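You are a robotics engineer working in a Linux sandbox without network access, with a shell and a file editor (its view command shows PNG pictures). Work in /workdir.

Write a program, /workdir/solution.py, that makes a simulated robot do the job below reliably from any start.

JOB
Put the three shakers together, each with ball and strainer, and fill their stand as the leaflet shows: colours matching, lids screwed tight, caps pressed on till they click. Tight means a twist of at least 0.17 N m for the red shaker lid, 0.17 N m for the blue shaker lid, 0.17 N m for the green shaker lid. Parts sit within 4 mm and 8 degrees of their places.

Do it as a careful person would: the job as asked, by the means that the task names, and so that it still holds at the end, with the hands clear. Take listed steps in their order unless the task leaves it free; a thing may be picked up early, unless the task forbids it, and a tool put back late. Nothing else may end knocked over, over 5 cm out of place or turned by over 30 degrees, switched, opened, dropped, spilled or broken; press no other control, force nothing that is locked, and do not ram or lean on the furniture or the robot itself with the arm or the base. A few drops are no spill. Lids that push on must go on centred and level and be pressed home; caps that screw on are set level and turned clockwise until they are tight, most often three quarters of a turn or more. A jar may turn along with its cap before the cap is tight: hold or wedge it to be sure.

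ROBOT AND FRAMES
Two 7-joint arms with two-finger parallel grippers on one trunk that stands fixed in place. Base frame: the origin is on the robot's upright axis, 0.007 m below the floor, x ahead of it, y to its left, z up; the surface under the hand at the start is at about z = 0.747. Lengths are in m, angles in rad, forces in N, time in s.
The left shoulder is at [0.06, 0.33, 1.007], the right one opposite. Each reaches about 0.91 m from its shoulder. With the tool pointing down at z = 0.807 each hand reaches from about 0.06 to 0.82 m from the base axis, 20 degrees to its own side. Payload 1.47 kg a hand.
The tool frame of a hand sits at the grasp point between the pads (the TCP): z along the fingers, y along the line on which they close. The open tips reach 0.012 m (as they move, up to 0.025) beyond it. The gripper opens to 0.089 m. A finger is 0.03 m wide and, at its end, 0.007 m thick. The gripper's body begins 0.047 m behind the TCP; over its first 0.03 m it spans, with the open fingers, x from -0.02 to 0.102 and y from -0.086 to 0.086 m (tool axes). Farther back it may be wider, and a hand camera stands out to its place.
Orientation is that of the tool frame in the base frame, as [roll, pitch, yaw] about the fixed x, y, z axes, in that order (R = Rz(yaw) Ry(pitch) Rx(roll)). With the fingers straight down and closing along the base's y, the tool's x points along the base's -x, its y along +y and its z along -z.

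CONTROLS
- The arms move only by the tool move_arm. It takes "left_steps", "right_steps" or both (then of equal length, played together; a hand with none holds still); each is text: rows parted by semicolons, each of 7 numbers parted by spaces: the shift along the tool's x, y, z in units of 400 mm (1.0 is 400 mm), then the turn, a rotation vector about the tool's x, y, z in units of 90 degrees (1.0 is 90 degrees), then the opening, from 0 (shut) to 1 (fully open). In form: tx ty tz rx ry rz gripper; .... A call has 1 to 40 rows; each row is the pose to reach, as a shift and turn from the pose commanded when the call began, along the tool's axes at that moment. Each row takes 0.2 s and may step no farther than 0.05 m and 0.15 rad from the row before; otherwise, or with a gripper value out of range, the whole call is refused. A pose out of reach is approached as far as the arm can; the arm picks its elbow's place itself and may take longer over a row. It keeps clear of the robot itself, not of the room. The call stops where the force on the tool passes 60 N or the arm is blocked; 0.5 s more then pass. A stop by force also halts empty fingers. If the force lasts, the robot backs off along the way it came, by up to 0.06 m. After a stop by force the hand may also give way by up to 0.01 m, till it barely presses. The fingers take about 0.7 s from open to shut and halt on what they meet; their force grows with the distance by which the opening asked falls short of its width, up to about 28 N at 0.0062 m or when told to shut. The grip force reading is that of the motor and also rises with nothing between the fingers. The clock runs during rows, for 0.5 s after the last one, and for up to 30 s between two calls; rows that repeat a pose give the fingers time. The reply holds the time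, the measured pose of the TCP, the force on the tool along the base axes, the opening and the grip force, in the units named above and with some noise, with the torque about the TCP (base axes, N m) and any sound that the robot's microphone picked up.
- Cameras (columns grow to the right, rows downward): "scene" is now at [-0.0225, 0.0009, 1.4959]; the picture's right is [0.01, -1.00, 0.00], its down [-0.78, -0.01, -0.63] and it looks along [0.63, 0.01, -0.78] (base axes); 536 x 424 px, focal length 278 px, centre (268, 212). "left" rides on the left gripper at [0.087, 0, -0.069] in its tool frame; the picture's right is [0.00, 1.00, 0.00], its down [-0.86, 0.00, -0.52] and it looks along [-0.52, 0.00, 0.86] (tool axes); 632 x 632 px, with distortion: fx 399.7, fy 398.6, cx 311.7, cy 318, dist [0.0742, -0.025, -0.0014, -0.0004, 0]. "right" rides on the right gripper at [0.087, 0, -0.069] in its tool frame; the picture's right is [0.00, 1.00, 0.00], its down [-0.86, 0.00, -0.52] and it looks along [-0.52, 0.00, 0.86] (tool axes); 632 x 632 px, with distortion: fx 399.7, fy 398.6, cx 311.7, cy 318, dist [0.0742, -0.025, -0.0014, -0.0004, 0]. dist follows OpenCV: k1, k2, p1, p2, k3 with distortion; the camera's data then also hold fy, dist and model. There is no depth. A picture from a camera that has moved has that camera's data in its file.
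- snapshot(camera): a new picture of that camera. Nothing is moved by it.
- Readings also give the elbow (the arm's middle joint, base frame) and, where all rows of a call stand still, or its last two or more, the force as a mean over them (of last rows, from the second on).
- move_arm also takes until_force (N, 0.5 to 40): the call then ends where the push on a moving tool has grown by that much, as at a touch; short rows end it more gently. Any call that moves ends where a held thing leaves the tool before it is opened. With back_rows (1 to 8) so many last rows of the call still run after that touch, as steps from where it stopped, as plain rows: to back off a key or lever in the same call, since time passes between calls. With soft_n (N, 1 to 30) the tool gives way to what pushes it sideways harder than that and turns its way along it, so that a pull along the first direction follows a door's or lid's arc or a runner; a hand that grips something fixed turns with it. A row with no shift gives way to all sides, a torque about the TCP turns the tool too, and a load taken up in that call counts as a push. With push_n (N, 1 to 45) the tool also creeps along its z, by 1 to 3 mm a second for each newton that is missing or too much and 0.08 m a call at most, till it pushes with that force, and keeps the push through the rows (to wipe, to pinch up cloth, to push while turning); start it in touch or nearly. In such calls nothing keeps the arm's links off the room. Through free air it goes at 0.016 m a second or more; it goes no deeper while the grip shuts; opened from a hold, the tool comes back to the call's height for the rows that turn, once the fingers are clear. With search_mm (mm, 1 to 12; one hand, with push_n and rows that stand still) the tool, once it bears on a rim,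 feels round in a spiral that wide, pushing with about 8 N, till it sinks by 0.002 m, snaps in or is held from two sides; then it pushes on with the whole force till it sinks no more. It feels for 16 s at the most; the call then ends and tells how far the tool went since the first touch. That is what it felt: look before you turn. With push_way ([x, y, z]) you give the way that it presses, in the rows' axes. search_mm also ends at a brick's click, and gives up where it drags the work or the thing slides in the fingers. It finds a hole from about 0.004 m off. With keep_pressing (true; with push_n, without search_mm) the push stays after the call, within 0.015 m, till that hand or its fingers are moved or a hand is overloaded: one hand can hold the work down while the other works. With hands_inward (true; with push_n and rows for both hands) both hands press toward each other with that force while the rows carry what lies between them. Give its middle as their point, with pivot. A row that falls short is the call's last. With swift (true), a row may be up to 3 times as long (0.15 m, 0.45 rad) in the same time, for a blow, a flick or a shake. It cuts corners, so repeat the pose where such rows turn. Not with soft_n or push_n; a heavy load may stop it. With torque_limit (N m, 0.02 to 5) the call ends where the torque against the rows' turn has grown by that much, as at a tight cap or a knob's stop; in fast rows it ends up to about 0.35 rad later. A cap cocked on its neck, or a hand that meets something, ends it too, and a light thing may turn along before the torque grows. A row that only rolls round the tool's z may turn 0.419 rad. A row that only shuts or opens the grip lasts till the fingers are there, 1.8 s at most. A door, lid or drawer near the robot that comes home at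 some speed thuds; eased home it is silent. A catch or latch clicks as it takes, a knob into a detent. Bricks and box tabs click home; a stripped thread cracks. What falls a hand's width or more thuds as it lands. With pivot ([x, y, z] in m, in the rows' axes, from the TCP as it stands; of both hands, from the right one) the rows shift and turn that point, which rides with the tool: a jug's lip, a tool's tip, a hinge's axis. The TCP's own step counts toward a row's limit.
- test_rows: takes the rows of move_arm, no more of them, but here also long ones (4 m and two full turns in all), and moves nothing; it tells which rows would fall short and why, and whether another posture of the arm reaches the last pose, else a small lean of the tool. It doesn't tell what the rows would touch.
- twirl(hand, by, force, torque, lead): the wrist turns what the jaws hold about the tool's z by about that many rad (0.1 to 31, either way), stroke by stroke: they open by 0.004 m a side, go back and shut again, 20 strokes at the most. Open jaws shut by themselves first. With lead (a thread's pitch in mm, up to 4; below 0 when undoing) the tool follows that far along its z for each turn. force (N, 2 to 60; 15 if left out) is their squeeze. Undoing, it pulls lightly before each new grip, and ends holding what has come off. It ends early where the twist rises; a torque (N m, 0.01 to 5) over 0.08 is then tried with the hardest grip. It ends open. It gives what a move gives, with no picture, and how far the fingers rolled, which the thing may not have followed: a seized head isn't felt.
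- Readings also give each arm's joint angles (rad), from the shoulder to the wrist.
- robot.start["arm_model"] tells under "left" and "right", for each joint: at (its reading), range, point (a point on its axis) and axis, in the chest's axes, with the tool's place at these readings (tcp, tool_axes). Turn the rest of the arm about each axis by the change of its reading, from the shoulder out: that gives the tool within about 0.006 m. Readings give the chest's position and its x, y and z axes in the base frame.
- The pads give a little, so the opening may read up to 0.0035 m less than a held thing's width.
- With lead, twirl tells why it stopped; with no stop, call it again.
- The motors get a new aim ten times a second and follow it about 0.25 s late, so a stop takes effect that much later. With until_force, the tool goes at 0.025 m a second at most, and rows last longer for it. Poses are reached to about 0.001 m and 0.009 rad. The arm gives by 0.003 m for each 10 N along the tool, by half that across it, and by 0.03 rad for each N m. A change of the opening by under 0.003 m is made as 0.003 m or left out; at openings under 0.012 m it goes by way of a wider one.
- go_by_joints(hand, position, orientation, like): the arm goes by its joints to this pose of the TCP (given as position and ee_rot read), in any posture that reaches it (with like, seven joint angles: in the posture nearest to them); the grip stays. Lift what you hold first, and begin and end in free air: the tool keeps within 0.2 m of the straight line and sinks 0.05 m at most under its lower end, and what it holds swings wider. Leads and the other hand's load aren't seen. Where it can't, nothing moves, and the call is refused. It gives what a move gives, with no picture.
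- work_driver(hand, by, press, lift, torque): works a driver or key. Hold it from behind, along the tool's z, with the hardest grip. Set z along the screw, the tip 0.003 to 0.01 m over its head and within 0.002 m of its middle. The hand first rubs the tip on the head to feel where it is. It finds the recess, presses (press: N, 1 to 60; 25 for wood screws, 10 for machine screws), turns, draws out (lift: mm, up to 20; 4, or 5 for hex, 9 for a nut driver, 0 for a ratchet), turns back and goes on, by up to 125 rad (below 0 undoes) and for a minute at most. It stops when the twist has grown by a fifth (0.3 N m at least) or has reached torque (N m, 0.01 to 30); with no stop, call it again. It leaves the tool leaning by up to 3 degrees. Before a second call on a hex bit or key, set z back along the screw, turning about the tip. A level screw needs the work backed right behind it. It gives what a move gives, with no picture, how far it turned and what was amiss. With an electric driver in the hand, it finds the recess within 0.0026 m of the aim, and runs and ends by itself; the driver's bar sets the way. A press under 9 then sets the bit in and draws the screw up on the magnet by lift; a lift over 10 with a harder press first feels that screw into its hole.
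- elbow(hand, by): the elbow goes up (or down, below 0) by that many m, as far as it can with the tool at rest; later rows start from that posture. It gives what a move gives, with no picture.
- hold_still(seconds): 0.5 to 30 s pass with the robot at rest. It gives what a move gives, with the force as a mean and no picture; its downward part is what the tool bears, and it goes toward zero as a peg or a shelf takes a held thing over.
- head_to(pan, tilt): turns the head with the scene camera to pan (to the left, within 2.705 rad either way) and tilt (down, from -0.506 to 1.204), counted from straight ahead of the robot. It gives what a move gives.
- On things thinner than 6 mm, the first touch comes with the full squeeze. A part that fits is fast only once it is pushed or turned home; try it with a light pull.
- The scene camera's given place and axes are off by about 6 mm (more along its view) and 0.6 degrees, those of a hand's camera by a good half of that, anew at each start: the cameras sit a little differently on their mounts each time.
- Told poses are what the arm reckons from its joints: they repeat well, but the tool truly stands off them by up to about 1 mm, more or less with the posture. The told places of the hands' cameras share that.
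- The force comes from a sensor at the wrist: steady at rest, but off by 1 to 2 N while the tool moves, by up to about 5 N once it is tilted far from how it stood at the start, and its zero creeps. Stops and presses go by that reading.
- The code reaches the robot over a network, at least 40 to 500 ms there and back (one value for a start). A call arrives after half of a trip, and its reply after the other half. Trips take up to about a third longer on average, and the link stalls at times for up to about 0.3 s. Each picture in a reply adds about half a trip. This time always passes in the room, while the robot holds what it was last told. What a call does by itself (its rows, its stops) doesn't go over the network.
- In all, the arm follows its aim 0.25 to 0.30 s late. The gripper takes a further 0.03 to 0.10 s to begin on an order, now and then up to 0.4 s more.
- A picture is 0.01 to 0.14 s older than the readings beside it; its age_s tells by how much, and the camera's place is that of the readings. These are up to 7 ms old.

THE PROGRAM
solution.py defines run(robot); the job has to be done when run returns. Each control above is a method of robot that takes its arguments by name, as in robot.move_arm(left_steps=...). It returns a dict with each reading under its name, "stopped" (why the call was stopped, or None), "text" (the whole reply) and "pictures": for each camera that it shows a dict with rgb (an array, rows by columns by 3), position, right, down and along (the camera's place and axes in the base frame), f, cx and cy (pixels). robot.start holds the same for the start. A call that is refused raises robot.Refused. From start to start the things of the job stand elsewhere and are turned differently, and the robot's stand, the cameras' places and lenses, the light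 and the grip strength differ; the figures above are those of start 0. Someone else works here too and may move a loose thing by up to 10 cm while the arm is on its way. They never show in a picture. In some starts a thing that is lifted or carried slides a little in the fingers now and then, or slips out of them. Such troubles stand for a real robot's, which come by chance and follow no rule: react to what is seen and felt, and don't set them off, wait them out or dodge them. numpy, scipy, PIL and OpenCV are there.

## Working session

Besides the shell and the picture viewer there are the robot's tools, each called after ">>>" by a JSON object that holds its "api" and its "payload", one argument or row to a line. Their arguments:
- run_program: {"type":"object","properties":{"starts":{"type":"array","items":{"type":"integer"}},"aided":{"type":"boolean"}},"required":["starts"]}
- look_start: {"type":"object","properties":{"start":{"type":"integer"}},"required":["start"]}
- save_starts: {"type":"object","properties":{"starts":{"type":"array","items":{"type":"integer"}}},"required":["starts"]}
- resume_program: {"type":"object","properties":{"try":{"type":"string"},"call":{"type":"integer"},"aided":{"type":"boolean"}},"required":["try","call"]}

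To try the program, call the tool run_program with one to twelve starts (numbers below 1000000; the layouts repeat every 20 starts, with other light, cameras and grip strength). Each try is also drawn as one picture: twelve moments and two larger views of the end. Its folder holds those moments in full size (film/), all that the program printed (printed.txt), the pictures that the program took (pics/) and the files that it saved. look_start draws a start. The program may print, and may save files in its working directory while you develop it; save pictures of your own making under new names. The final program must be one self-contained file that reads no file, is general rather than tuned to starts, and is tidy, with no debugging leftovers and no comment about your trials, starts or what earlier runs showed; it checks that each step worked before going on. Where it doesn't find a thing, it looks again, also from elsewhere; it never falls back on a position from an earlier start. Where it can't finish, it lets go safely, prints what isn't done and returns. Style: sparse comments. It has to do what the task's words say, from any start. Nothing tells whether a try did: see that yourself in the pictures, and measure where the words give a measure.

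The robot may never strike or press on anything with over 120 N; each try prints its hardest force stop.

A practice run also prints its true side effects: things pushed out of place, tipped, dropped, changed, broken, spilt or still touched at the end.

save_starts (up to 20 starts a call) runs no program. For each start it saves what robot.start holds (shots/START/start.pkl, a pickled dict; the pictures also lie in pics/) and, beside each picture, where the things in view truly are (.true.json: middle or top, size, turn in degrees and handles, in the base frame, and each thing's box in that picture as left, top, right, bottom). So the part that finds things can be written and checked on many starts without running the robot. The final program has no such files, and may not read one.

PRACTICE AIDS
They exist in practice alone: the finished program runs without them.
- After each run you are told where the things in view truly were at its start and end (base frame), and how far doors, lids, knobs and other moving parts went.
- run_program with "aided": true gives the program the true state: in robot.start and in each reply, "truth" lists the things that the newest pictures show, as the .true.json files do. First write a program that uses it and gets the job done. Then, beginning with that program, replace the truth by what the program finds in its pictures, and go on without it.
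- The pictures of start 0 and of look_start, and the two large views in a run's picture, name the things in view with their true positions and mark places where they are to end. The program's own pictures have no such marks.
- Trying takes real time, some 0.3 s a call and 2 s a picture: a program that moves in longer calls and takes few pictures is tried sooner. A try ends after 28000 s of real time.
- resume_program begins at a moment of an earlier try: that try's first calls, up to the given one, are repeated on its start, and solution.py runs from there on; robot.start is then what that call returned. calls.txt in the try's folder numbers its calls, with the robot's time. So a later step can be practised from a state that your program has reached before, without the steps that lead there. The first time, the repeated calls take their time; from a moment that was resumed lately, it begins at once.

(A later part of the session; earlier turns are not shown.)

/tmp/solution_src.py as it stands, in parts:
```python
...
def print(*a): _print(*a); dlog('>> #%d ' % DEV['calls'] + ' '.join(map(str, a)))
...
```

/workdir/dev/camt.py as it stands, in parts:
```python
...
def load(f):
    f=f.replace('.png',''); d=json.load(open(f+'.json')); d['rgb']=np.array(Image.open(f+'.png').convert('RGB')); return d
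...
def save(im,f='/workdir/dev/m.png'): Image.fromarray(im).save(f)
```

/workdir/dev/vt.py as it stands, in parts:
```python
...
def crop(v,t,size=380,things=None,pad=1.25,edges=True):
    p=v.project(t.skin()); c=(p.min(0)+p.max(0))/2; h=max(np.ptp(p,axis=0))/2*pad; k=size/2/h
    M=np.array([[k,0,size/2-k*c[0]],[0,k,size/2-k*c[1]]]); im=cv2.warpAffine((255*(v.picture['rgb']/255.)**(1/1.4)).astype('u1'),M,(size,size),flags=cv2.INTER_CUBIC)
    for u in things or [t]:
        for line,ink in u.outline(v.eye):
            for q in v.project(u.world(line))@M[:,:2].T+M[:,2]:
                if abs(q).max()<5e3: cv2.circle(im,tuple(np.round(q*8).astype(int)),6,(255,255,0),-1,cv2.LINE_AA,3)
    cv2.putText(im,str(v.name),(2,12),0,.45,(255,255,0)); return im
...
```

>>> {"api": "run_program", "payload": {
  "starts": [141,151,156,157,158,159,160]
}}

```text
start 141: the program ran to its end; ended at 1611 s after 658 calls; force stops 0; side effects: none; picture: runs/055_start141/film.png
truly, at the start (base frame, m): shaker stand middle [0.68, 0.202, 0.763], turned -85.0 degrees; red shaker cup middle [0.838, 0.462, 0.825], turned -74.0 degrees; whisk ball middle [0.405, 0.518, 0.764], turned 106.0 degrees; strainer middle [0.531, 0.358, 0.758], turned -170.0 degrees; blue shaker cup middle [0.67, 0.507, 0.825], turned -139.0 degrees; whisk ball middle [0.546, 0.555, 0.764], turned 178.0 degrees; strainer middle [0.495, 0.15, 0.758], turned -171.0 degrees; green shaker cup middle [0.48, 0.501, 0.825], turned -80.0 degrees; whisk ball middle [0.451, 0.207, 0.764], turned -77.0 degrees; strainer middle [0.826, 0.287, 0.758], turned 30.0 degrees; whey tub middle [0.446, 0.296, 0.789], turned -158.0 degrees; red shaker lid middle [0.59, -0.159, 0.768], turned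 178.0 degrees; red spout cap middle [0.486, -0.216, 0.756], turned -134.0 degrees; blue shaker lid middle [0.491, -0.082, 0.768], turned 165.0 degrees; blue spout cap middle [0.534, 0.007, 0.756], turned -23.0 degrees; green shaker lid middle [0.633, -0.068, 0.768], turned 9.0 degrees
truly, at the end (base frame, m): shaker stand middle [0.68, 0.202, 0.763], turned -85.0 degrees; red shaker cup middle [0.669, 0.337, 0.833], turned -103.0 degrees; blue shaker cup middle [0.677, 0.246, 0.833], turned 148.0 degrees; green shaker cup middle [0.685, 0.157, 0.833], turned -157.0 degrees; whey tub middle [0.693, 0.069, 0.797], turned 156.0 degrees; red shaker lid middle [0.669, 0.337, 0.918], turned -8.0 degrees; red spout cap middle [0.669, 0.337, 0.934], turned -74.0 degrees; blue shaker lid middle [0.677, 0.246, 0.918], turned 18.0 degrees; blue spout cap middle [0.677, 0.246, 0.934], turned 3.0 degrees; green shaker lid middle [0.685, 0.157, 0.918], turned 177.0 degrees; green spout cap middle [0.685, 0.157, 0.934], turned -21.0 degrees; cable sheave middle [0.551, -0.534, 0.756], turned -85.0 degrees
blue shaker's lid: the blue lid is not where it was
All three shakers and the tub are in the stand.

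start 151: the program ran to its end; ended at 614 s after 264 calls; force stops 0; side effects: sk ball1 on the floor; picture: runs/055_start151/film.png
truly, at the start (base frame, m): shaker stand middle [0.683, 0.132, 0.749], turned -82.0 degrees; red shaker cup middle [0.646, 0.412, 0.81], turned -174.0 degrees; whisk ball middle [0.505, 0.501, 0.75], turned 44.0 degrees; strainer middle [0.417, 0.207, 0.743], turned -50.0 degrees; blue shaker cup middle [0.438, 0.335, 0.81], turned 96.0 degrees; whisk ball middle [0.407, 0.413, 0.75], turned 128.0 degrees; strainer middle [0.51, -0.007, 0.743], turned -30.0 degrees; green shaker cup middle [0.59, 0.488, 0.81], turned 138.0 degrees; whisk ball middle [0.518, 0.16, 0.75], turned 56.0 degrees; strainer middle [0.49, 0.256, 0.743], turned 107.0 degrees; whey tub middle [0.512, 0.072, 0.775], turned 17.0 degrees; red shaker lid middle [0.73, -0.243, 0.754], turned -112.0 degrees; red spout cap middle [0.58, 0.154, 0.742], turned -44.0 degrees; blue shaker lid middle [0.515, -0.206, 0.754], turned 49.0 degrees; blue spout cap middle [0.569, -0.095, 0.742], turned -74.0 degrees; green shaker lid middle [0.66, -0.136, 0.754], turned 169.0 degrees
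truly, at the end (base frame, m): shaker stand middle [0.683, 0.132, 0.749], turned -82.0 degrees; red shaker cup middle [0.665, 0.265, 0.818], turned -177.0 degrees; strainer middle [0.417, 0.207, 0.743], turned -50.0 degrees; blue shaker cup middle [0.678, 0.176, 0.818], turned 59.0 degrees; whisk ball middle [-0.171, 0.337, 0.01], turned -69.0 degrees; strainer middle [0.51, -0.007, 0.743], turned -30.0 degrees; green shaker cup middle [0.689, 0.087, 0.818], turned 101.0 degrees; whisk ball middle [0.518, 0.16, 0.75], turned 56.0 degrees; strainer middle [0.49, 0.256, 0.743], turned 107.0 degrees; whey tub middle [0.512, 0.072, 0.775], turned 17.0 degrees; red shaker lid middle [0.73, -0.243, 0.754], turned -112.0 degrees; red spout cap middle [0.58, 0.154, 0.742], turned -44.0 degrees; blue shaker lid middle [0.515, -0.206, 0.754], turned 49.0 degrees; blue spout cap middle [0.569, -0.095, 0.742], turned -74.0 degrees; green shaker lid middle [0.66, -0.136, 0.754], turned 169.0 degrees; green spout cap middle [0.439, 0.09, 0.742], turned -43.0 degrees
blue shaker's ball: the ball slipped out of the fingers
the ball is not to be seen; looking again
the ball is not to be seen; looking again
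the ball is not to be seen; looking again
Stopped because not every part could be found. Not done: blue shaker's ball, green shaker's ball, red shaker's strainer, blue shaker's strainer, green shaker's strainer, red shaker's lid, red lid tight, blue shaker's lid, blue lid tight, green shaker's lid, green lid tight, red shaker's cap, red cap clicked, blue shaker's cap, blue cap clicked, green shaker's cap, green cap clicked, tub in the stand.

start 156: the program ran to its end; ended at 1489 s after 589 calls; force stops 0; side effects: none; picture: runs/055_start156/film.png
truly, at the start (base frame, m): shaker stand middle [0.693, 0.035, 0.763], turned -87.0 degrees; red shaker cup middle [0.455, 0.335, 0.825], turned 16.0 degrees; whisk ball middle [0.596, 0.161, 0.765], turned -3.0 degrees; strainer middle [0.508, 0.2, 0.758], turned -178.0 degrees; blue shaker cup middle [0.672, 0.421, 0.825], turned 68.0 degrees; whisk ball middle [0.729, 0.317, 0.765], turned 1.0 degrees; strainer middle [0.482, -0.06, 0.758], turned 28.0 degrees; green shaker cup middle [0.898, 0.223, 0.825], turned 143.0 degrees; whisk ball middle [0.445, 0.19, 0.765], turned 99.0 degrees; strainer middle [0.641, -0.203, 0.758], turned -61.0 degrees; whey tub middle [0.544, -0.346, 0.789], turned -160.0 degrees; red shaker lid middle [0.538, -0.242, 0.768], turned 0.0 degrees; red spout cap middle [0.507, -0.149, 0.757], turned 82.0 degrees; blue shaker lid middle [0.51, 0.027, 0.768], turned 155.0 degrees; blue spout cap middle [0.448, -0.197, 0.757], turned -40.0 degrees; green shaker lid middle [0.639, -0.309, 0.768], turned 55.0 degrees
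truly, at the end (base frame, m): shaker stand middle [0.693, 0.035, 0.763], turned -87.0 degrees; red shaker cup middle [0.686, 0.17, 0.833], turned -49.0 degrees; blue shaker cup middle [0.691, 0.08, 0.833], turned 2.0 degrees; green shaker cup middle [0.696, -0.01, 0.833], turned 115.0 degrees; whey tub middle [0.7, -0.1, 0.797], turned -127.0 degrees; red shaker lid middle [0.686, 0.17, 0.918], turned 121.0 degrees; red spout cap middle [0.686, 0.17, 0.935], turned 130.0 degrees; blue shaker lid middle [0.691, 0.08, 0.918], turned -54.0 degrees; blue spout cap middle [0.691, 0.08, 0.935], turned -25.0 degrees; green shaker lid middle [0.696, -0.01, 0.918], turned -71.0 degrees; green spout cap middle [0.696, -0.01, 0.935], turned 38.0 degrees; address label middle [0.514, 0.653, 0.823], turned -87.0 degrees; label feeder middle [0.54, 0.655, 0.785], turned -87.0 degrees
All three shakers and the tub are in the stand.

start 157: the program ran to its end; ended at 1430 s after 604 calls; force stops 0; side effects: none; picture: runs/055_start157/film.png
truly, at the start (base frame, m): shaker stand middle [0.727, 0.075, 0.752], turned -87.0 degrees; red shaker cup middle [0.728, 0.334, 0.814], turned -2.0 degrees; whisk ball middle [0.614, 0.267, 0.753], turned 14.0 degrees; strainer middle [0.582, 0.192, 0.747], turned -106.0 degrees; blue shaker cup middle [0.93, 0.192, 0.814], turned 14.0 degrees; whisk ball middle [0.567, 0.375, 0.753], turned 137.0 degrees; strainer middle [0.494, -0.075, 0.747], turned 121.0 degrees; green shaker cup middle [0.647, 0.371, 0.814], turned -53.0 degrees; whisk ball middle [0.479, 0.269, 0.753], turned -118.0 degrees; strainer middle [0.471, 0.15, 0.747], turned 122.0 degrees; whey tub middle [0.543, -0.161, 0.778], turned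 -122.0 degrees; red shaker lid middle [0.68, -0.316, 0.757], turned 39.0 degrees; red spout cap middle [0.564, -0.279, 0.745], turned -102.0 degrees; blue shaker lid middle [0.577, 0.044, 0.757], turned 164.0 degrees; blue spout cap middle [0.477, -0.251, 0.745], turned 149.0 degrees; green shaker lid middle [0.576, -0.065, 0.757], turned -14.0 degrees
truly, at the end (base frame, m): shaker stand middle [0.728, 0.075, 0.752], turned -87.0 degrees; red shaker cup middle [0.721, 0.209, 0.822], turned -67.0 degrees; blue shaker cup middle [0.726, 0.119, 0.822], turned -6.0 degrees; green shaker cup middle [0.73, 0.03, 0.822], turned -153.0 degrees; whey tub middle [0.736, -0.06, 0.786], turned -108.0 degrees; red shaker lid middle [0.721, 0.209, 0.907], turned -129.0 degrees; red spout cap middle [0.721, 0.209, 0.923], turned -45.0 degrees; blue shaker lid middle [0.726, 0.119, 0.907], turned -105.0 degrees; blue spout cap middle [0.726, 0.119, 0.924], turned -166.0 degrees; green shaker lid middle [0.73, 0.03, 0.907], turned 69.0 degrees; green spout cap middle [0.73, 0.03, 0.923], turned 101.0 degrees; cable sheave middle [0.532, -0.632, 0.745], turned -90.0 degrees
All three shakers and the tub are in the stand.

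start 158: the program ran to its end; ended at 1413 s after 636 calls; force stops 0; side effects: none; picture: runs/055_start158/film.png
truly, at the start (base frame, m): shaker stand middle [0.803, 0.063, 0.755], turned 171.0 degrees; red shaker cup middle [0.734, 0.193, 0.817], turned 10.0 degrees; whisk ball middle [0.495, 0.094, 0.756], turned 99.0 degrees; strainer middle [0.536, 0.193, 0.75], turned -57.0 degrees; blue shaker cup middle [0.888, 0.183, 0.817], turned -163.0 degrees; whisk ball middle [0.561, 0.016, 0.756], turned 168.0 degrees; strainer middle [0.701, -0.038, 0.75], turned 103.0 degrees; green shaker cup middle [0.749, 0.313, 0.817], turned 91.0 degrees; whisk ball middle [0.53, 0.326, 0.756], turned 86.0 degrees; strainer middle [0.457, -0.091, 0.75], turned 68.0 degrees; whey tub middle [0.504, -0.366, 0.781], turned 175.0 degrees; red shaker lid middle [0.605, -0.36, 0.76], turned -68.0 degrees; red spout cap middle [0.578, -0.27, 0.748], turned 41.0 degrees; blue shaker lid middle [0.598, -0.176, 0.76], turned 2.0 degrees; blue spout cap middle [0.556, -0.435, 0.748], turned 29.0 degrees; green shaker lid middle [0.477, -0.448, 0.76], turned -154.0 degrees
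truly, at the end (base frame, m): shaker stand middle [0.665, 0.074, 0.755], turned 172.0 degrees; red shaker cup middle [0.799, 0.055, 0.825], turned -14.0 degrees; blue shaker cup middle [0.71, 0.067, 0.825], turned 172.0 degrees; green shaker cup middle [0.621, 0.079, 0.825], turned 81.0 degrees; whey tub middle [0.532, 0.093, 0.789], turned -127.0 degrees; red shaker lid middle [0.799, 0.055, 0.91], turned 156.0 degrees; red spout cap middle [0.799, 0.055, 0.926], turned 61.0 degrees; blue shaker lid middle [0.71, 0.067, 0.91], turned -130.0 degrees; blue spout cap middle [0.71, 0.067, 0.926], turned -7.0 degrees; green shaker lid middle [0.621, 0.079, 0.91], turned -175.0 degrees; green spout cap middle [0.621, 0.079, 0.926], turned 158.0 degrees; address label middle [0.637, 0.582, 0.814], turned -95.0 degrees
All three shakers and the tub are in the stand.

start 159: the program ran to its end; ended at 1717 s after 658 calls; force stops 0; side effects: none; picture: runs/055_start159/film.png
truly, at the start (base frame, m): shaker stand middle [0.651, 0.031, 0.75], turned 176.0 degrees; red shaker cup middle [0.473, 0.202, 0.812], turned 38.0 degrees; whisk ball middle [0.486, -0.066, 0.751], turned 72.0 degrees; strainer middle [0.421, -0.078, 0.745], turned -82.0 degrees; blue shaker cup middle [0.59, 0.339, 0.812], turned 107.0 degrees; whisk ball middle [0.616, 0.209, 0.751], turned 149.0 degrees; strainer middle [0.593, 0.135, 0.745], turned -73.0 degrees; green shaker cup middle [0.567, -0.153, 0.812], turned -16.0 degrees; whisk ball middle [0.367, 0.275, 0.751], turned -42.0 degrees; strainer middle [0.574, -0.271, 0.745], turned 111.0 degrees; whey tub middle [0.33, -0.309, 0.776], turned -103.0 degrees; red shaker lid middle [0.566, -0.512, 0.755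], turned -142.0 degrees; red spout cap middle [0.396, -0.328, 0.743], turned 172.0 degrees; blue shaker lid middle [0.338, -0.466, 0.755], turned -141.0 degrees; blue spout cap middle [0.4, -0.255, 0.743], turned 44.0 degrees; green shaker lid middle [0.546, -0.386, 0.755], turned 172.0 degrees
truly, at the end (base frame, m): shaker stand middle [0.651, 0.031, 0.75], turned 176.0 degrees; red shaker cup middle [0.786, 0.022, 0.82], turned 32.0 degrees; blue shaker cup middle [0.696, 0.027, 0.82], turned 66.0 degrees; green shaker cup middle [0.606, 0.034, 0.82], turned -7.0 degrees; whey tub middle [0.517, 0.04, 0.784], turned 58.0 degrees; red shaker lid middle [0.786, 0.022, 0.905], turned 125.0 degrees; red spout cap middle [0.786, 0.022, 0.921], turned -153.0 degrees; blue shaker lid middle [0.696, 0.027, 0.905], turned 168.0 degrees; blue spout cap middle [0.696, 0.027, 0.921], turned 164.0 degrees; green shaker lid middle [0.606, 0.034, 0.905], turned 42.0 degrees; green spout cap middle [0.606, 0.034, 0.921], turned 98.0 degrees; address label middle [0.516, 0.528, 0.809], turned -95.0 degrees; label feeder middle [0.542, 0.526, 0.772], turned -95.0 degrees; red tape gun middle [0.454, 0.693, 0.763], turned -3.0 degrees
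blue shaker's lid: the blue lid is not where it was
All three shakers and the tub are in the stand.

start 160: the program ran to its end; ended at 1683 s after 632 calls; force stops 0; side effects: none; picture: runs/055_start160/film.png
truly, at the start (base frame, m): shaker stand middle [0.689, 0.073, 0.763], turned -86.0 degrees; red shaker cup middle [0.552, 0.211, 0.825], turned -177.0 degrees; whisk ball middle [0.418, 0.065, 0.764], turned -177.0 degrees; strainer middle [0.722, 0.318, 0.758], turned -22.0 degrees; blue shaker cup middle [0.818, 0.325, 0.825], turned -105.0 degrees; whisk ball middle [0.575, 0.378, 0.764], turned -67.0 degrees; strainer middle [0.532, 0.041, 0.758], turned 55.0 degrees; green shaker cup middle [0.473, 0.303, 0.825], turned 118.0 degrees; whisk ball middle [0.582, 0.312, 0.764], turned -44.0 degrees; strainer middle [0.435, -0.085, 0.758], turned 115.0 degrees; whey tub middle [0.444, -0.249, 0.789], turned 81.0 degrees; red shaker lid middle [0.713, -0.326, 0.768], turned -92.0 degrees; red spout cap middle [0.614, -0.29, 0.756], turned 102.0 degrees; blue shaker lid middle [0.618, -0.373, 0.768], turned -117.0 degrees; blue spout cap middle [0.593, -0.075, 0.756], turned 61.0 degrees; green shaker lid middle [0.686, -0.223, 0.768], turned -121.0 degrees
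truly, at the end (base frame, m): shaker stand middle [0.689, 0.073, 0.763], turned -86.0 degrees; red shaker cup middle [0.679, 0.207, 0.833], turned 140.0 degrees; blue shaker cup middle [0.686, 0.117, 0.833], turned -123.0 degrees; green shaker cup middle [0.693, 0.028, 0.833], turned 60.0 degrees; whey tub middle [0.7, -0.062, 0.797], turned 104.0 degrees; red shaker lid middle [0.679, 0.207, 0.918], turned 50.0 degrees; red spout cap middle [0.679, 0.207, 0.934], turned 167.0 degrees; blue shaker lid middle [0.686, 0.117, 0.918], turned 121.0 degrees; blue spout cap middle [0.686, 0.117, 0.934], turned 80.0 degrees; green shaker lid middle [0.693, 0.028, 0.918], turned 25.0 degrees; green spout cap middle [0.693, 0.028, 0.934], turned 119.0 degrees; address label middle [0.493, 0.652, 0.822], turned -87.0 degrees; label feeder middle [0.519, 0.654, 0.785], turned -87.0 degrees; cable sheave middle [0.516, -0.693, 0.756], turned -87.0 degrees
green shaker's strainer: the strainer is not where it was
All three shakers and the tub are in the stand.
```

```bash
cd /workdir; sed -n 108,130p runs/055_start151/calls.txt; python3 - <<'E'
import glob,os,json
from PIL import Image, ImageDraw
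r='runs/055_start151'
snaps=[int(l.split()[0]) for l in open(r+'/calls.txt') if 'snapshot' in l]
pics=sorted(glob.glob(r+'/pics/*.png'))[3:]
im=Image.new('RGB',(4*390,2*390))
for i,(c,f) in enumerate(list(zip(snaps,pics))[-61:-53]):
    print(c,f,json.load(open(f[:-3]+'json'))['position'])
    p=Image.open(f).resize((390,390)); ImageDraw.Draw(p).text((5,5),str(c),fill='yellow'); im.paste(p,(i%4*390,i//4*390))
im.save('dev/a.png')
E
```

```text
108 248.5 s move_arm
109 248.6 s snapshot
110 250.9 s move_arm
111 252.9 s move_arm
112 254.4 s move_arm
113 256.1 s move_arm
114 259.0 s move_arm
115 259.2 s snapshot
116 263.6 s move_arm
117 263.8 s snapshot
118 266.7 s move_arm
119 266.9 s snapshot
120 268.5 s move_arm
121 270.2 s move_arm
122 272.9 s move_arm
123 274.4 s move_arm
124 276.1 s move_arm
125 277.1 s move_arm
126 281.4 s move_arm
127 284.7 s move_arm
128 284.9 s snapshot
129 288.3 s move_arm
130 288.4 s snapshot
98 runs/055_start151/pics/122_left.png [0.5855, 0.5328, 0.8793]
100 runs/055_start151/pics/125_left.png [0.5852, 0.5312, 0.8339]
104 runs/055_start151/pics/129_left.png [0.7008, 0.2636, 1.0176]
109 runs/055_start151/pics/135_left.png [0.7013, 0.2633, 1.0179]
115 runs/055_start151/pics/142_left.png [0.6641, 0.2669, 1.0433]
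117 runs/055_start151/pics/144_left.png [0.4895, 0.4348, 0.88]
119 runs/055_start151/pics/146_left.png [0.4893, 0.4335, 0.8335]
128 runs/055_start151/pics/156_left.png [0.3803, 0.4207, 1.1511]
```

View /workdir/dev/a.png

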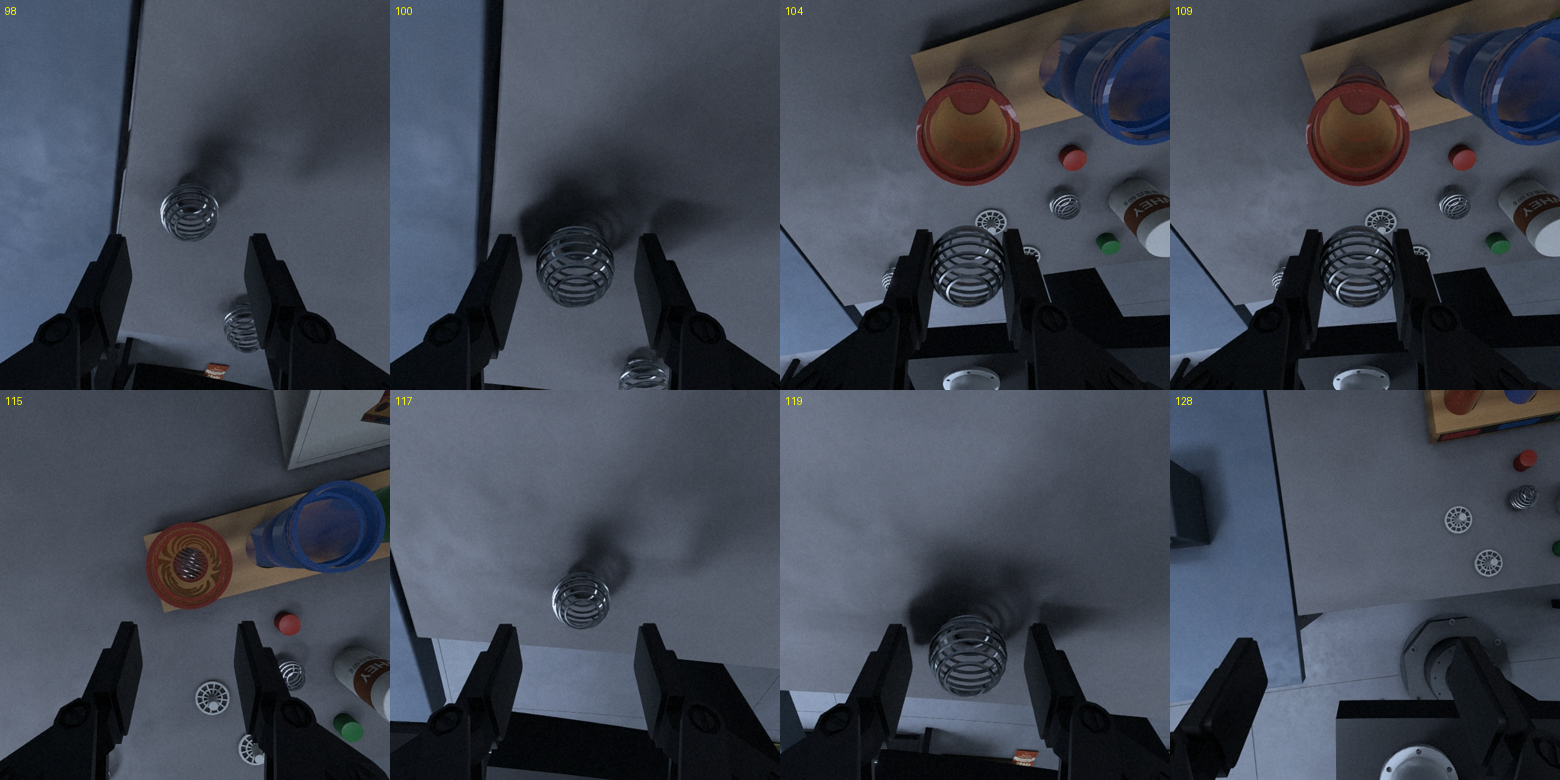

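```bash
cd /workdir; for f in $(grep -l "slipped" runs/0{24,34,42,43,44,45,50,51,52,53,55}*/printed.txt); do echo "$(dirname $f | cut -d/ -f2): $(grep -o 'the [a-z ]* slipped' $f | sed 's/the //; s/ slipped//' | tr '\n' ',') -> $(grep -v PRESS $f | tail -1 | cut -c1-25)"; done; grep -h "ball slipped" runs/*/printed.txt | wc -l; grep -l "ball slipped" runs/*/printed.txt
```

```text
024_start62: ball, -> All three shakers and the
024_start68: strainer, -> All three shakers and the
024_start79: strainer,blue cap, -> Stopped because the blue 
034_start104: ball, -> Stopped because the step 
034_start106: ball, -> All three shakers and the
034_start110: tub, -> All three shakers and the
042_start111: strainer, -> All three shakers and the
043_start103: red cap, -> Stopped because not every
044_start119: tub, -> All three shakers and the
044_start122: tub,tub,tub, -> All three shakers and the
045_start122: green cup, -> Stopped because not every
045_start126: green cap, -> All three shakers and the
045_start127: ball, -> All three shakers and the
050_start129: strainer,strainer,strainer, -> All three shakers and the
051_start137: red cup, -> All three shakers and the
051_start139: ball,red shaker,green cap, -> All three shakers and the
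052_start143: green cap, -> All three shakers and the
053_start152: green cup, -> All three shakers and the
055_start151: ball, -> Stopped because not every
7
runs/019_start61/printed.txt
runs/024_start62/printed.txt
runs/034_start104/printed.txt
runs/034_start106/printed.txt
runs/045_start127/printed.txt
runs/051_start139/printed.txt
runs/055_start151/printed.txt
```

>>> {"api": "run_program", "payload": {
  "starts": [162,163,164,165,166,167,168]
}}

```text
start 162: the program ran to its end; ended at 1445 s after 562 calls; force stops 0; side effects: none; picture: runs/056_start162/film.png
truly, at the start (base frame, m): shaker stand middle [0.703, 0.083, 0.764], turned -90.0 degrees; red shaker cup middle [0.522, 0.328, 0.826], turned -76.0 degrees; whisk ball middle [0.561, 0.257, 0.765], turned 176.0 degrees; blue shaker cup middle [0.851, 0.171, 0.826], turned -158.0 degrees; whisk ball middle [0.509, 0.406, 0.765], turned 119.0 degrees; strainer middle [0.577, 0.008, 0.759], turned -115.0 degrees; green shaker cup middle [0.615, 0.331, 0.826], turned 16.0 degrees; whisk ball middle [0.829, 0.302, 0.765], turned 18.0 degrees; strainer middle [0.469, -0.048, 0.759], turned -99.0 degrees; whey tub middle [0.516, -0.28, 0.79], turned -105.0 degrees; red shaker lid middle [0.707, -0.282, 0.769], turned 35.0 degrees; red spout cap middle [0.437, -0.218, 0.757], turned -110.0 degrees; blue shaker lid middle [0.568, 0.119, 0.769], turned -10.0 degrees; blue spout cap middle [0.581, -0.156, 0.757], turned 36.0 degrees; green shaker lid middle [0.704, -0.171, 0.769], turned -153.0 degrees; green spout cap middle [0.522, -0.209, 0.757], turned 135.0 degrees
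truly, at the end (base frame, m): shaker stand middle [0.703, 0.083, 0.764], turned -90.0 degrees; red shaker cup middle [0.702, 0.218, 0.834], turned -130.0 degrees; blue shaker cup middle [0.703, 0.128, 0.834], turned -173.0 degrees; green shaker cup middle [0.703, 0.038, 0.834], turned -58.0 degrees; whey tub middle [0.703, -0.052, 0.798], turned -76.0 degrees; red shaker lid middle [0.702, 0.218, 0.919], turned -123.0 degrees; red spout cap middle [0.702, 0.218, 0.935], turned -28.0 degrees; blue shaker lid middle [0.703, 0.128, 0.919], turned 99.0 degrees; blue spout cap middle [0.703, 0.128, 0.935], turned 73.0 degrees; green shaker lid middle [0.703, 0.038, 0.919], turned -6.0 degrees; green spout cap middle [0.703, 0.038, 0.935], turned -117.0 degrees; cable sheave middle [0.514, -0.64, 0.757], turned -90.0 degrees; address label middle [0.557, 0.705, 0.823], turned -90.0 degrees
All three shakers and the tub are in the stand.

start 163: the program ran to its end; ended at 1299 s after 576 calls; force stops 0; side effects: none; picture: runs/056_start163/film.png
truly, at the start (base frame, m): shaker stand middle [0.686, -0.045, 0.75], turned -87.0 degrees; red shaker cup middle [0.84, 0.342, 0.812], turned -95.0 degrees; whisk ball middle [0.522, 0.288, 0.751], turned 88.0 degrees; strainer middle [0.585, -0.078, 0.745], turned -53.0 degrees; blue shaker cup middle [0.663, 0.353, 0.812], turned 108.0 degrees; whisk ball middle [0.461, 0.099, 0.751], turned 93.0 degrees; strainer middle [0.553, 0.221, 0.745], turned -178.0 degrees; green shaker cup middle [0.641, 0.226, 0.812], turned -70.0 degrees; whisk ball middle [0.404, 0.157, 0.751], turned 144.0 degrees; strainer middle [0.565, 0.133, 0.745], turned 158.0 degrees; whey tub middle [0.555, 0.041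, 0.776], turned -130.0 degrees; red shaker lid middle [0.692, -0.409, 0.755], turned 31.0 degrees; red spout cap middle [0.523, -0.113, 0.743], turned 29.0 degrees; blue shaker lid middle [0.583, -0.326, 0.755], turned 36.0 degrees; blue spout cap middle [0.524, -0.402, 0.743], turned 1.0 degrees; green shaker lid middle [0.571, -0.227, 0.755], turned 177.0 degrees
truly, at the end (base frame, m): shaker stand middle [0.687, -0.045, 0.75], turned -87.0 degrees; red shaker cup middle [0.681, 0.089, 0.82], turned -129.0 degrees; blue shaker cup middle [0.685, 0.0, 0.82], turned 42.0 degrees; green shaker cup middle [0.689, -0.09, 0.82], turned -133.0 degrees; whey tub middle [0.693, -0.18, 0.784], turned -119.0 degrees; red shaker lid middle [0.681, 0.089, 0.905], turned -113.0 degrees; red spout cap middle [0.681, 0.089, 0.921], turned 51.0 degrees; blue shaker lid middle [0.685, 0.0, 0.905], turned -60.0 degrees; blue spout cap middle [0.685, 0.0, 0.921], turned -20.0 degrees; green shaker lid middle [0.689, -0.09, 0.905], turned 23.0 degrees; green spout cap middle [0.689, -0.09, 0.921], turned 168.0 degrees; address label middle [0.491, 0.567, 0.809], turned -86.0 degrees; label feeder middle [0.517, 0.569, 0.772], turned -86.0 degrees; red tape gun middle [0.403, 0.72, 0.763], turned 6.0 degrees
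All three shakers and the tub are in the stand.

start 164: the program ran to its end; ended at 593 s after 275 calls; force stops 0; side effects: sk ball1 on the floor; picture: runs/056_start164/film.png
truly, at the start (base frame, m): shaker stand middle [0.743, 0.136, 0.762], turned -96.0 degrees; red shaker cup middle [0.541, 0.298, 0.824], turned -86.0 degrees; whisk ball middle [0.772, 0.46, 0.764], turned -122.0 degrees; strainer middle [0.623, 0.43, 0.757], turned 43.0 degrees; blue shaker cup middle [0.619, 0.106, 0.824], turned 95.0 degrees; whisk ball middle [0.639, 0.351, 0.764], turned -168.0 degrees; strainer middle [0.493, 0.002, 0.757], turned -34.0 degrees; green shaker cup middle [0.685, 0.522, 0.824], turned -101.0 degrees; whisk ball middle [0.805, 0.376, 0.764], turned 64.0 degrees; strainer middle [0.58, 0.188, 0.757], turned 57.0 degrees; whey tub middle [0.497, -0.249, 0.788], turned 145.0 degrees; red shaker lid middle [0.711, -0.126, 0.767], turned 74.0 degrees; red spout cap middle [0.547, 0.113, 0.756], turned 36.0 degrees; blue shaker lid middle [0.495, -0.1, 0.767], turned -51.0 degrees; blue spout cap middle [0.633, -0.272, 0.756], turned 115.0 degrees; green shaker lid middle [0.605, -0.119, 0.767], turned 142.0 degrees
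truly, at the end (base frame, m): shaker stand middle [0.743, 0.136, 0.762], turned -96.0 degrees; red shaker cup middle [0.758, 0.27, 0.832], turned -88.0 degrees; strainer middle [0.623, 0.43, 0.757], turned 43.0 degrees; blue shaker cup middle [0.748, 0.181, 0.832], turned 104.0 degrees; whisk ball middle [0.48, 0.229, 0.024], turned -71.0 degrees; strainer middle [0.493, 0.002, 0.757], turned -34.0 degrees; green shaker cup middle [0.737, 0.091, 0.832], turned -138.0 degrees; strainer middle [0.58, 0.188, 0.757], turned 57.0 degrees; whey tub middle [0.497, -0.249, 0.788], turned 145.0 degrees; red shaker lid middle [0.711, -0.126, 0.767], turned 74.0 degrees; red spout cap middle [0.547, 0.113, 0.756], turned 36.0 degrees; blue shaker lid middle [0.495, -0.1, 0.767], turned -51.0 degrees; blue spout cap middle [0.633, -0.272, 0.756], turned 115.0 degrees; green shaker lid middle [0.605, -0.119, 0.767], turned 142.0 degrees; green spout cap middle [0.6, -0.009, 0.756], turned 129.0 degrees; cable sheave middle [0.503, -0.602, 0.755], turned -94.0 degrees
green shaker's ball: the ball slipped out of the fingers
the ball is not to be seen; looking again
the ball is not to be seen; looking again
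the ball is not to be seen; looking again
Stopped because not every part could be found. Not done: green shaker's ball, red shaker's strainer, blue shaker's strainer, green shaker's strainer, red shaker's lid, red lid tight, blue shaker's lid, blue lid tight, green shaker's lid, green lid tight, red shaker's cap, red cap clicked, blue shaker's cap, blue cap clicked, green shaker's cap, green cap clicked, tub in the stand.

start 165: the program ran to its end; ended at 1408 s after 624 calls; force stops 0; side effects: none; picture: runs/056_start165/film.png
truly, at the start (base frame, m): shaker stand middle [0.695, -0.055, 0.76], turned -91.0 degrees; red shaker cup middle [0.84, 0.035, 0.821], turned -50.0 degrees; whisk ball middle [0.446, 0.091, 0.761], turned 89.0 degrees; strainer middle [0.57, -0.139, 0.754], turned 35.0 degrees; blue shaker cup middle [0.541, 0.11, 0.821], turned -40.0 degrees; whisk ball middle [0.659, 0.25, 0.761], turned -135.0 degrees; strainer middle [0.575, 0.25, 0.754], turned 74.0 degrees; green shaker cup middle [0.647, 0.335, 0.821], turned -6.0 degrees; whisk ball middle [0.452, 0.294, 0.761], turned 79.0 degrees; strainer middle [0.491, -0.219, 0.754], turned -173.0 degrees; whey tub middle [0.529, -0.043, 0.786], turned 118.0 degrees; red shaker lid middle [0.66, -0.427, 0.765], turned -35.0 degrees; red spout cap middle [0.471, -0.149, 0.753], turned 12.0 degrees; blue shaker lid middle [0.544, -0.311, 0.765], turned -35.0 degrees; blue spout cap middle [0.482, -0.439, 0.753], turned -157.0 degrees; green shaker lid middle [0.66, -0.305, 0.765], turned 152.0 degrees
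truly, at the end (base frame, m): shaker stand middle [0.695, -0.055, 0.76], turned -91.0 degrees; red shaker cup middle [0.698, 0.08, 0.829], turned -61.0 degrees; blue shaker cup middle [0.697, -0.01, 0.829], turned -87.0 degrees; green shaker cup middle [0.695, -0.1, 0.829], turned -58.0 degrees; whey tub middle [0.694, -0.19, 0.794], turned 122.0 degrees; red shaker lid middle [0.698, 0.08, 0.915], turned 179.0 degrees; red spout cap middle [0.698, 0.08, 0.931], turned -10.0 degrees; blue shaker lid middle [0.697, -0.01, 0.915], turned -177.0 degrees; blue spout cap middle [0.697, -0.01, 0.931], turned -116.0 degrees; green shaker lid middle [0.695, -0.1, 0.915], turned -39.0 degrees; green spout cap middle [0.695, -0.1, 0.931], turned -74.0 degrees; address label middle [0.564, 0.57, 0.819], turned -91.0 degrees; label feeder middle [0.59, 0.57, 0.781], turned -91.0 degrees
red shaker's cap: something is in the way at the red cap
All three shakers and the tub are in the stand.

start 166: the program ran to its end; ended at 1267 s after 575 calls; force stops 0; side effects: none; picture: runs/056_start166/film.png
truly, at the start (base frame, m): shaker stand middle [0.708, 0.04, 0.747], turned -88.0 degrees; red shaker cup middle [0.554, 0.255, 0.808], turned 16.0 degrees; whisk ball middle [0.618, 0.437, 0.748], turned -3.0 degrees; strainer middle [0.39, 0.286, 0.741], turned 55.0 degrees; blue shaker cup middle [0.551, 0.176, 0.808], turned -86.0 degrees; whisk ball middle [0.517, 0.371, 0.748], turned -106.0 degrees; strainer middle [0.777, 0.266, 0.741], turned 91.0 degrees; green shaker cup middle [0.646, 0.345, 0.808], turned 78.0 degrees; whisk ball middle [0.856, 0.204, 0.748], turned -70.0 degrees; strainer middle [0.527, 0.062, 0.741], turned -13.0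 degrees; whey tub middle [0.562, -0.141, 0.773], turned 90.0 degrees; red shaker lid middle [0.684, -0.372, 0.752], turned -174.0 degrees; red spout cap middle [0.598, 0.041, 0.74], turned 71.0 degrees; blue shaker lid middle [0.479, -0.104, 0.752], turned -178.0 degrees; blue spout cap middle [0.593, -0.318, 0.74], turned -33.0 degrees; green shaker lid middle [0.505, -0.318, 0.752], turned 59.0 degrees
truly, at the end (base frame, m): shaker stand middle [0.708, 0.04, 0.747], turned -88.0 degrees; red shaker cup middle [0.703, 0.175, 0.816], turned 65.0 degrees; blue shaker cup middle [0.707, 0.085, 0.816], turned -122.0 degrees; green shaker cup middle [0.711, -0.005, 0.816], turned 36.0 degrees; whey tub middle [0.714, -0.096, 0.781], turned 100.0 degrees; red shaker lid middle [0.703, 0.175, 0.902], turned 38.0 degrees; red spout cap middle [0.703, 0.175, 0.918], turned 120.0 degrees; blue shaker lid middle [0.707, 0.085, 0.902], turned -11.0 degrees; blue spout cap middle [0.707, 0.085, 0.918], turned -2.0 degrees; green shaker lid middle [0.711, -0.005, 0.902], turned -87.0 degrees; green spout cap middle [0.711, -0.005, 0.918], turned -80.0 degrees; address label middle [0.514, 0.639, 0.806], turned -87.0 degrees; label feeder middle [0.54, 0.64, 0.768], turned -87.0 degrees
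All three shakers and the tub are in the stand.

start 167: the program ran to its end; ended at 1470 s after 630 calls; force stops 0; side effects: none; picture: runs/056_start167/film.png
truly, at the start (base frame, m): shaker stand middle [0.734, 0.118, 0.758], turned -87.0 degrees; red shaker cup middle [0.637, 0.041, 0.82], turned -172.0 degrees; whisk ball middle [0.571, 0.362, 0.759], turned 85.0 degrees; strainer middle [0.628, 0.149, 0.753], turned 110.0 degrees; blue shaker cup middle [0.655, 0.349, 0.82], turned -176.0 degrees; whisk ball middle [0.5, 0.242, 0.759], turned 100.0 degrees; strainer middle [0.529, 0.108, 0.753], turned -7.0 degrees; green shaker cup middle [0.647, 0.46, 0.82], turned 152.0 degrees; whisk ball middle [0.495, 0.346, 0.759], turned 90.0 degrees; strainer middle [0.484, -0.026, 0.753], turned -73.0 degrees; whey tub middle [0.616, -0.038, 0.784], turned 15.0 degrees; red shaker lid middle [0.645, -0.252, 0.763], turned -153.0 degrees; red spout cap middle [0.477, 0.043, 0.751], turned -80.0 degrees; blue shaker lid middle [0.588, -0.131, 0.763], turned 15.0 degrees; blue spout cap middle [0.444, -0.208, 0.751], turned 94.0 degrees; green shaker lid middle [0.73, -0.138, 0.763], turned -109.0 degrees
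truly, at the end (base frame, m): shaker stand middle [0.734, 0.118, 0.758], turned -87.0 degrees; red shaker cup middle [0.728, 0.253, 0.828], turned 156.0 degrees; blue shaker cup middle [0.733, 0.163, 0.828], turned 176.0 degrees; green shaker cup middle [0.737, 0.073, 0.828], turned 68.0 degrees; whey tub middle [0.742, -0.016, 0.792], turned 23.0 degrees; red shaker lid middle [0.728, 0.253, 0.913], turned 26.0 degrees; red spout cap middle [0.728, 0.253, 0.929], turned -52.0 degrees; blue shaker lid middle [0.733, 0.163, 0.913], turned -50.0 degrees; blue spout cap middle [0.733, 0.163, 0.929], turned 143.0 degrees; green shaker lid middle [0.737, 0.073, 0.913], turned 60.0 degrees; green spout cap middle [0.737, 0.073, 0.929], turned -114.0 degrees; address label middle [0.533, 0.716, 0.817], turned -86.0 degrees
red cup in the stand: the red cup slipped out of the fingers
All three shakers and the tub are in the stand.

start 168: the program ran to its end; ended at 1452 s after 572 calls; force stops 0; side effects: none; picture: runs/056_start168/film.png
truly, at the start (base frame, m): shaker stand middle [0.627, -0.135, 0.766], turned -96.0 degrees; red shaker cup middle [0.512, -0.022, 0.827], turned 96.0 degrees; whisk ball middle [0.818, 0.129, 0.767], turned -167.0 degrees; strainer middle [0.516, 0.073, 0.76], turned -83.0 degrees; blue shaker cup middle [0.512, 0.163, 0.827], turned -148.0 degrees; whisk ball middle [0.426, 0.074, 0.767], turned 25.0 degrees; strainer middle [0.385, -0.128, 0.76], turned -50.0 degrees; green shaker cup middle [0.59, 0.246, 0.827], turned -176.0 degrees; whisk ball middle [0.763, 0.053, 0.767], turned -62.0 degrees; strainer middle [0.406, -0.232, 0.76], turned 63.0 degrees; whey tub middle [0.505, -0.102, 0.792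], turned 78.0 degrees; red shaker lid middle [0.457, -0.537, 0.771], turned 4.0 degrees; red spout cap middle [0.568, -0.478, 0.759], turned 39.0 degrees; blue shaker lid middle [0.495, -0.362, 0.771], turned -24.0 degrees; blue spout cap middle [0.32, -0.345, 0.759], turned 156.0 degrees; green shaker lid middle [0.602, -0.395, 0.771], turned 96.0 degrees
truly, at the end (base frame, m): shaker stand middle [0.627, -0.135, 0.766], turned -96.0 degrees; red shaker cup middle [0.641, -0.001, 0.835], turned 101.0 degrees; blue shaker cup middle [0.632, -0.09, 0.835], turned 155.0 degrees; green shaker cup middle [0.623, -0.179, 0.835], turned 153.0 degrees; whey tub middle [0.614, -0.269, 0.8], turned 58.0 degrees; red shaker lid middle [0.641, -0.001, 0.921], turned -108.0 degrees; red spout cap middle [0.641, -0.001, 0.937], turned 85.0 degrees; blue shaker lid middle [0.632, -0.09, 0.921], turned -172.0 degrees; blue spout cap middle [0.632, -0.09, 0.937], turned -177.0 degrees; green shaker lid middle [0.623, -0.179, 0.921], turned -37.0 degrees; green spout cap middle [0.623, -0.179, 0.937], turned -123.0 degrees; address label middle [0.523, 0.525, 0.825], turned -95.0 degrees; label feeder middle [0.549, 0.523, 0.787], turned -95.0 degrees; red tape gun middle [0.462, 0.691, 0.779], turned -3.0 degrees
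All three shakers and the tub are in the stand.
```

```bash
cd /workdir; python3 - <<'E'
import glob,os,json
import numpy as np
from PIL import Image, ImageDraw
im=Image.new('RGB',(4*390,2*390))
for row,s in enumerate((164,165)):
    r=f'runs/056_start{s}'
    L=open(r+'/calls.txt').read().split('\n')
    snaps=[int(l.split()[0]) for l in L if 'snapshot' in l]
    pics=sorted(glob.glob(r+'/pics/*.png'))[3:]
    P=[np.array(json.load(open(f[:-3]+'json'))['position']) for f in pics]
    k=[i for i,p in enumerate(P) if np.linalg.norm(p-(.38,.42,1.15))<.012][1]
    print(s,L[snaps[k-2]-1:snaps[k]])
    for i,j in enumerate((k-3,k-2,k-1,k+4)):
        p=Image.open(pics[j]).resize((390,390)); ImageDraw.Draw(p).text((5,5),f"{s} #{snaps[j]}",fill='yellow'); im.paste(p,(i*390,row*390))
im.save('dev/a.png')
im=Image.new('RGB',(4*390,3*250))
for i,s in enumerate(('055_start141','055_start156','055_start157','055_start158','055_start159','055_start160','056_start162','056_start163','056_start165','056_start166','056_start167','056_start168')):
    p=Image.open(sorted(glob.glob(f'runs/{s}/film/*.png'))[-1]); w,h=p.size
    p=p.crop((int(.25*w),int(.2*h),int(.75*w),int(.6*h))).resize((390,250),Image.LANCZOS); ImageDraw.Draw(p).text((5,5),s,fill='yellow'); im.paste(p,(i%4*390,i//4*250))
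im.save('dev/b.png')
E
```

```text
164 ['127 264.2 s snapshot', '128 267.0 s move_arm', '129 267.1 s snapshot', '130 268.5 s move_arm', '131 270.1 s move_arm', '132 273.1 s move_arm', '133 274.5 s move_arm', '134 275.9 s move_arm', '135 276.9 s move_arm', '136 281.7 s move_arm', '137 282.9 s move_arm', '138 286.1 s move_arm', '139 286.1 s snapshot']
165 ['430 996.5 s snapshot', '431 1001.6 s move_arm', '432 1003.6 s move_arm', '433 1008.6 s move_arm', '434 1012.1 s move_arm', '435 1012.2 s snapshot', '436 1014.0 s move_arm', '437 1015.1 s move_arm', '438 1018.3 s move_arm', '439 1023.1 s move_arm', '440 1025.6 s move_arm', '441 1028.8 s move_arm', '442 1028.9 s snapshot']
```

View /workdir/dev/a.png

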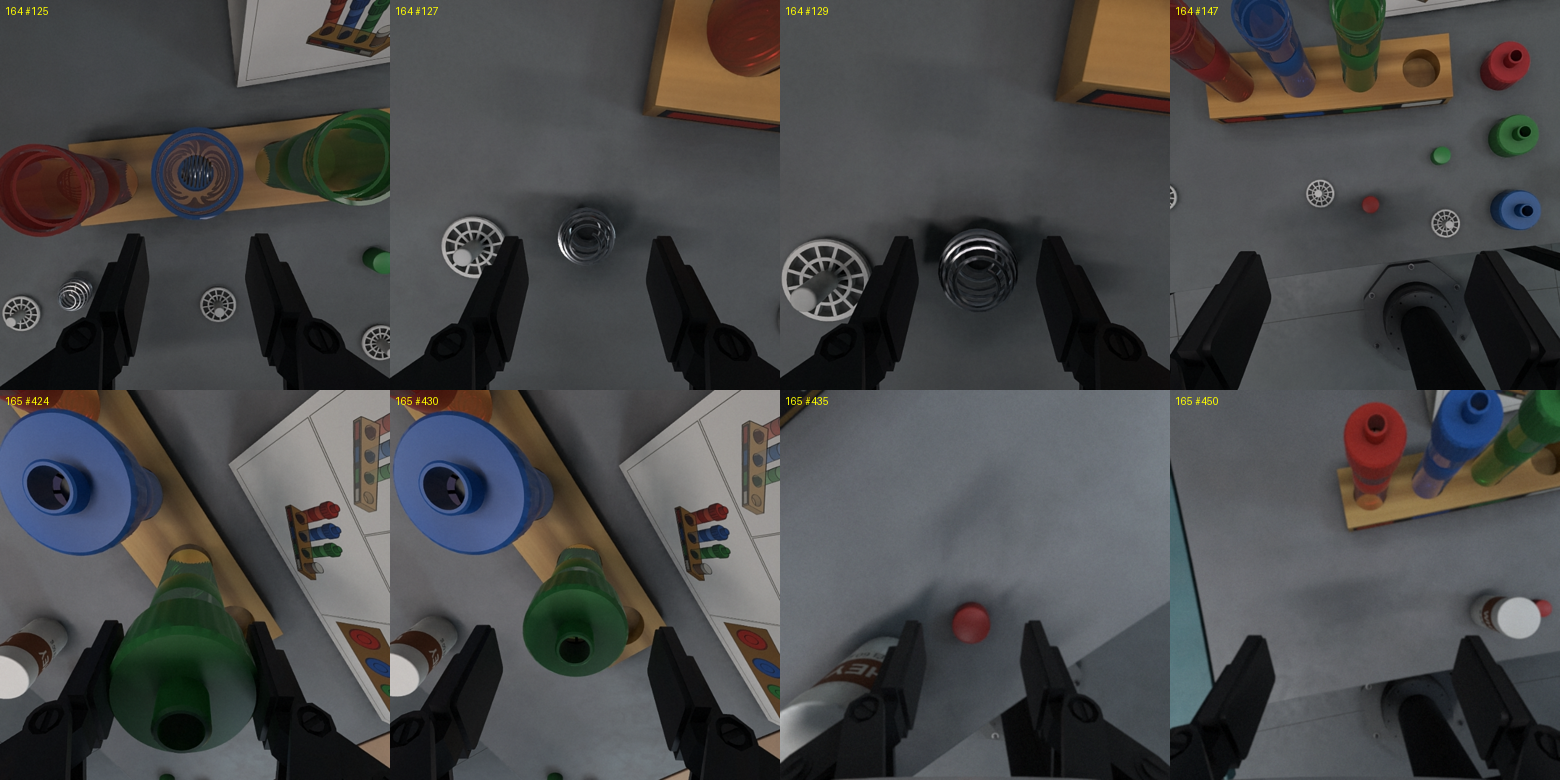

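View /workdir/dev/b.png

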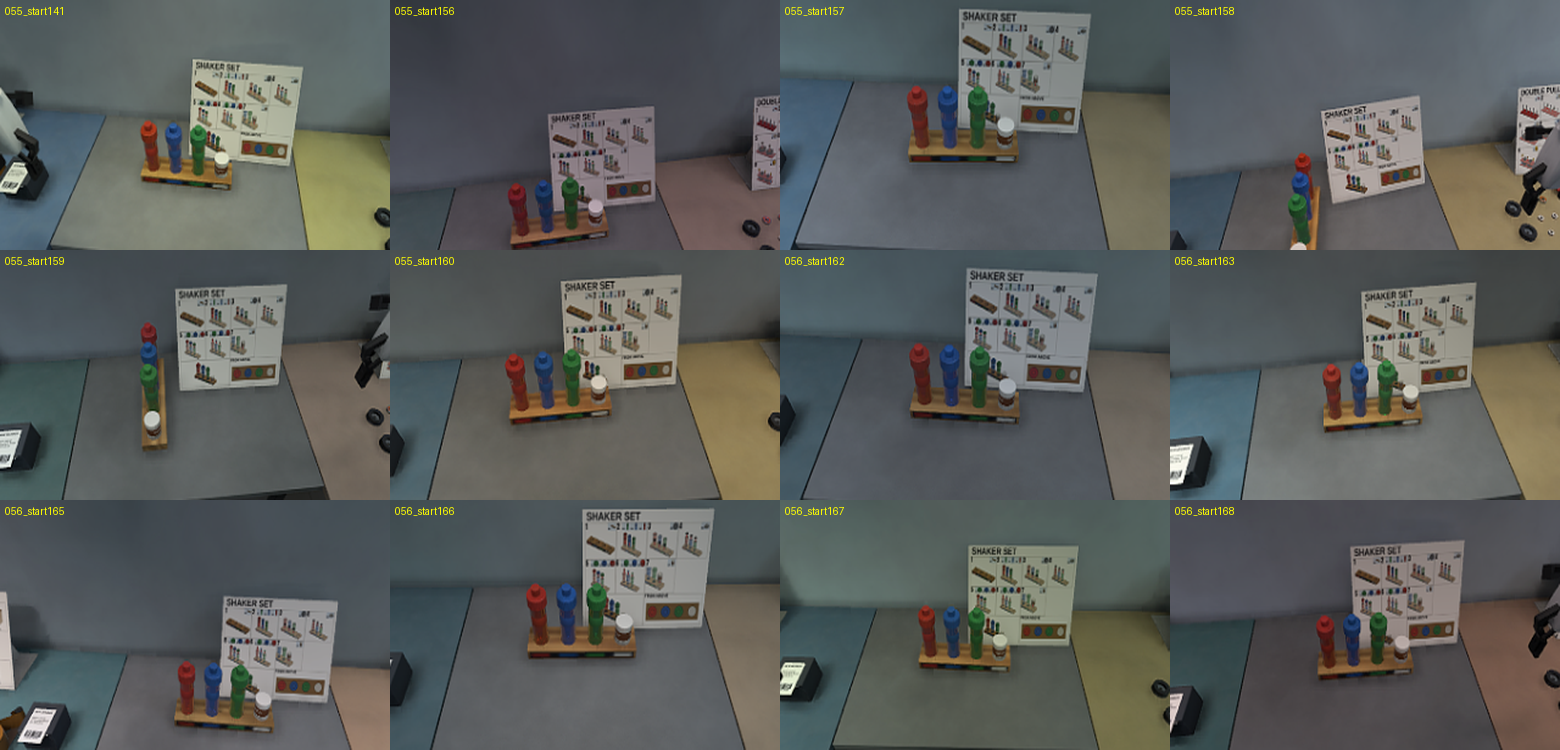

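```bash
cd /workdir; cmp solution.py dev/final_054.py; cat > solution.py <<'E'
def run(robot):
    s = robot.start
    print([l for l in s["text"].split("\n") if not l.startswith(("right", "chest", "head", "left_joint", "left_elbow"))][:14])
E
```

```text
(no output)
```

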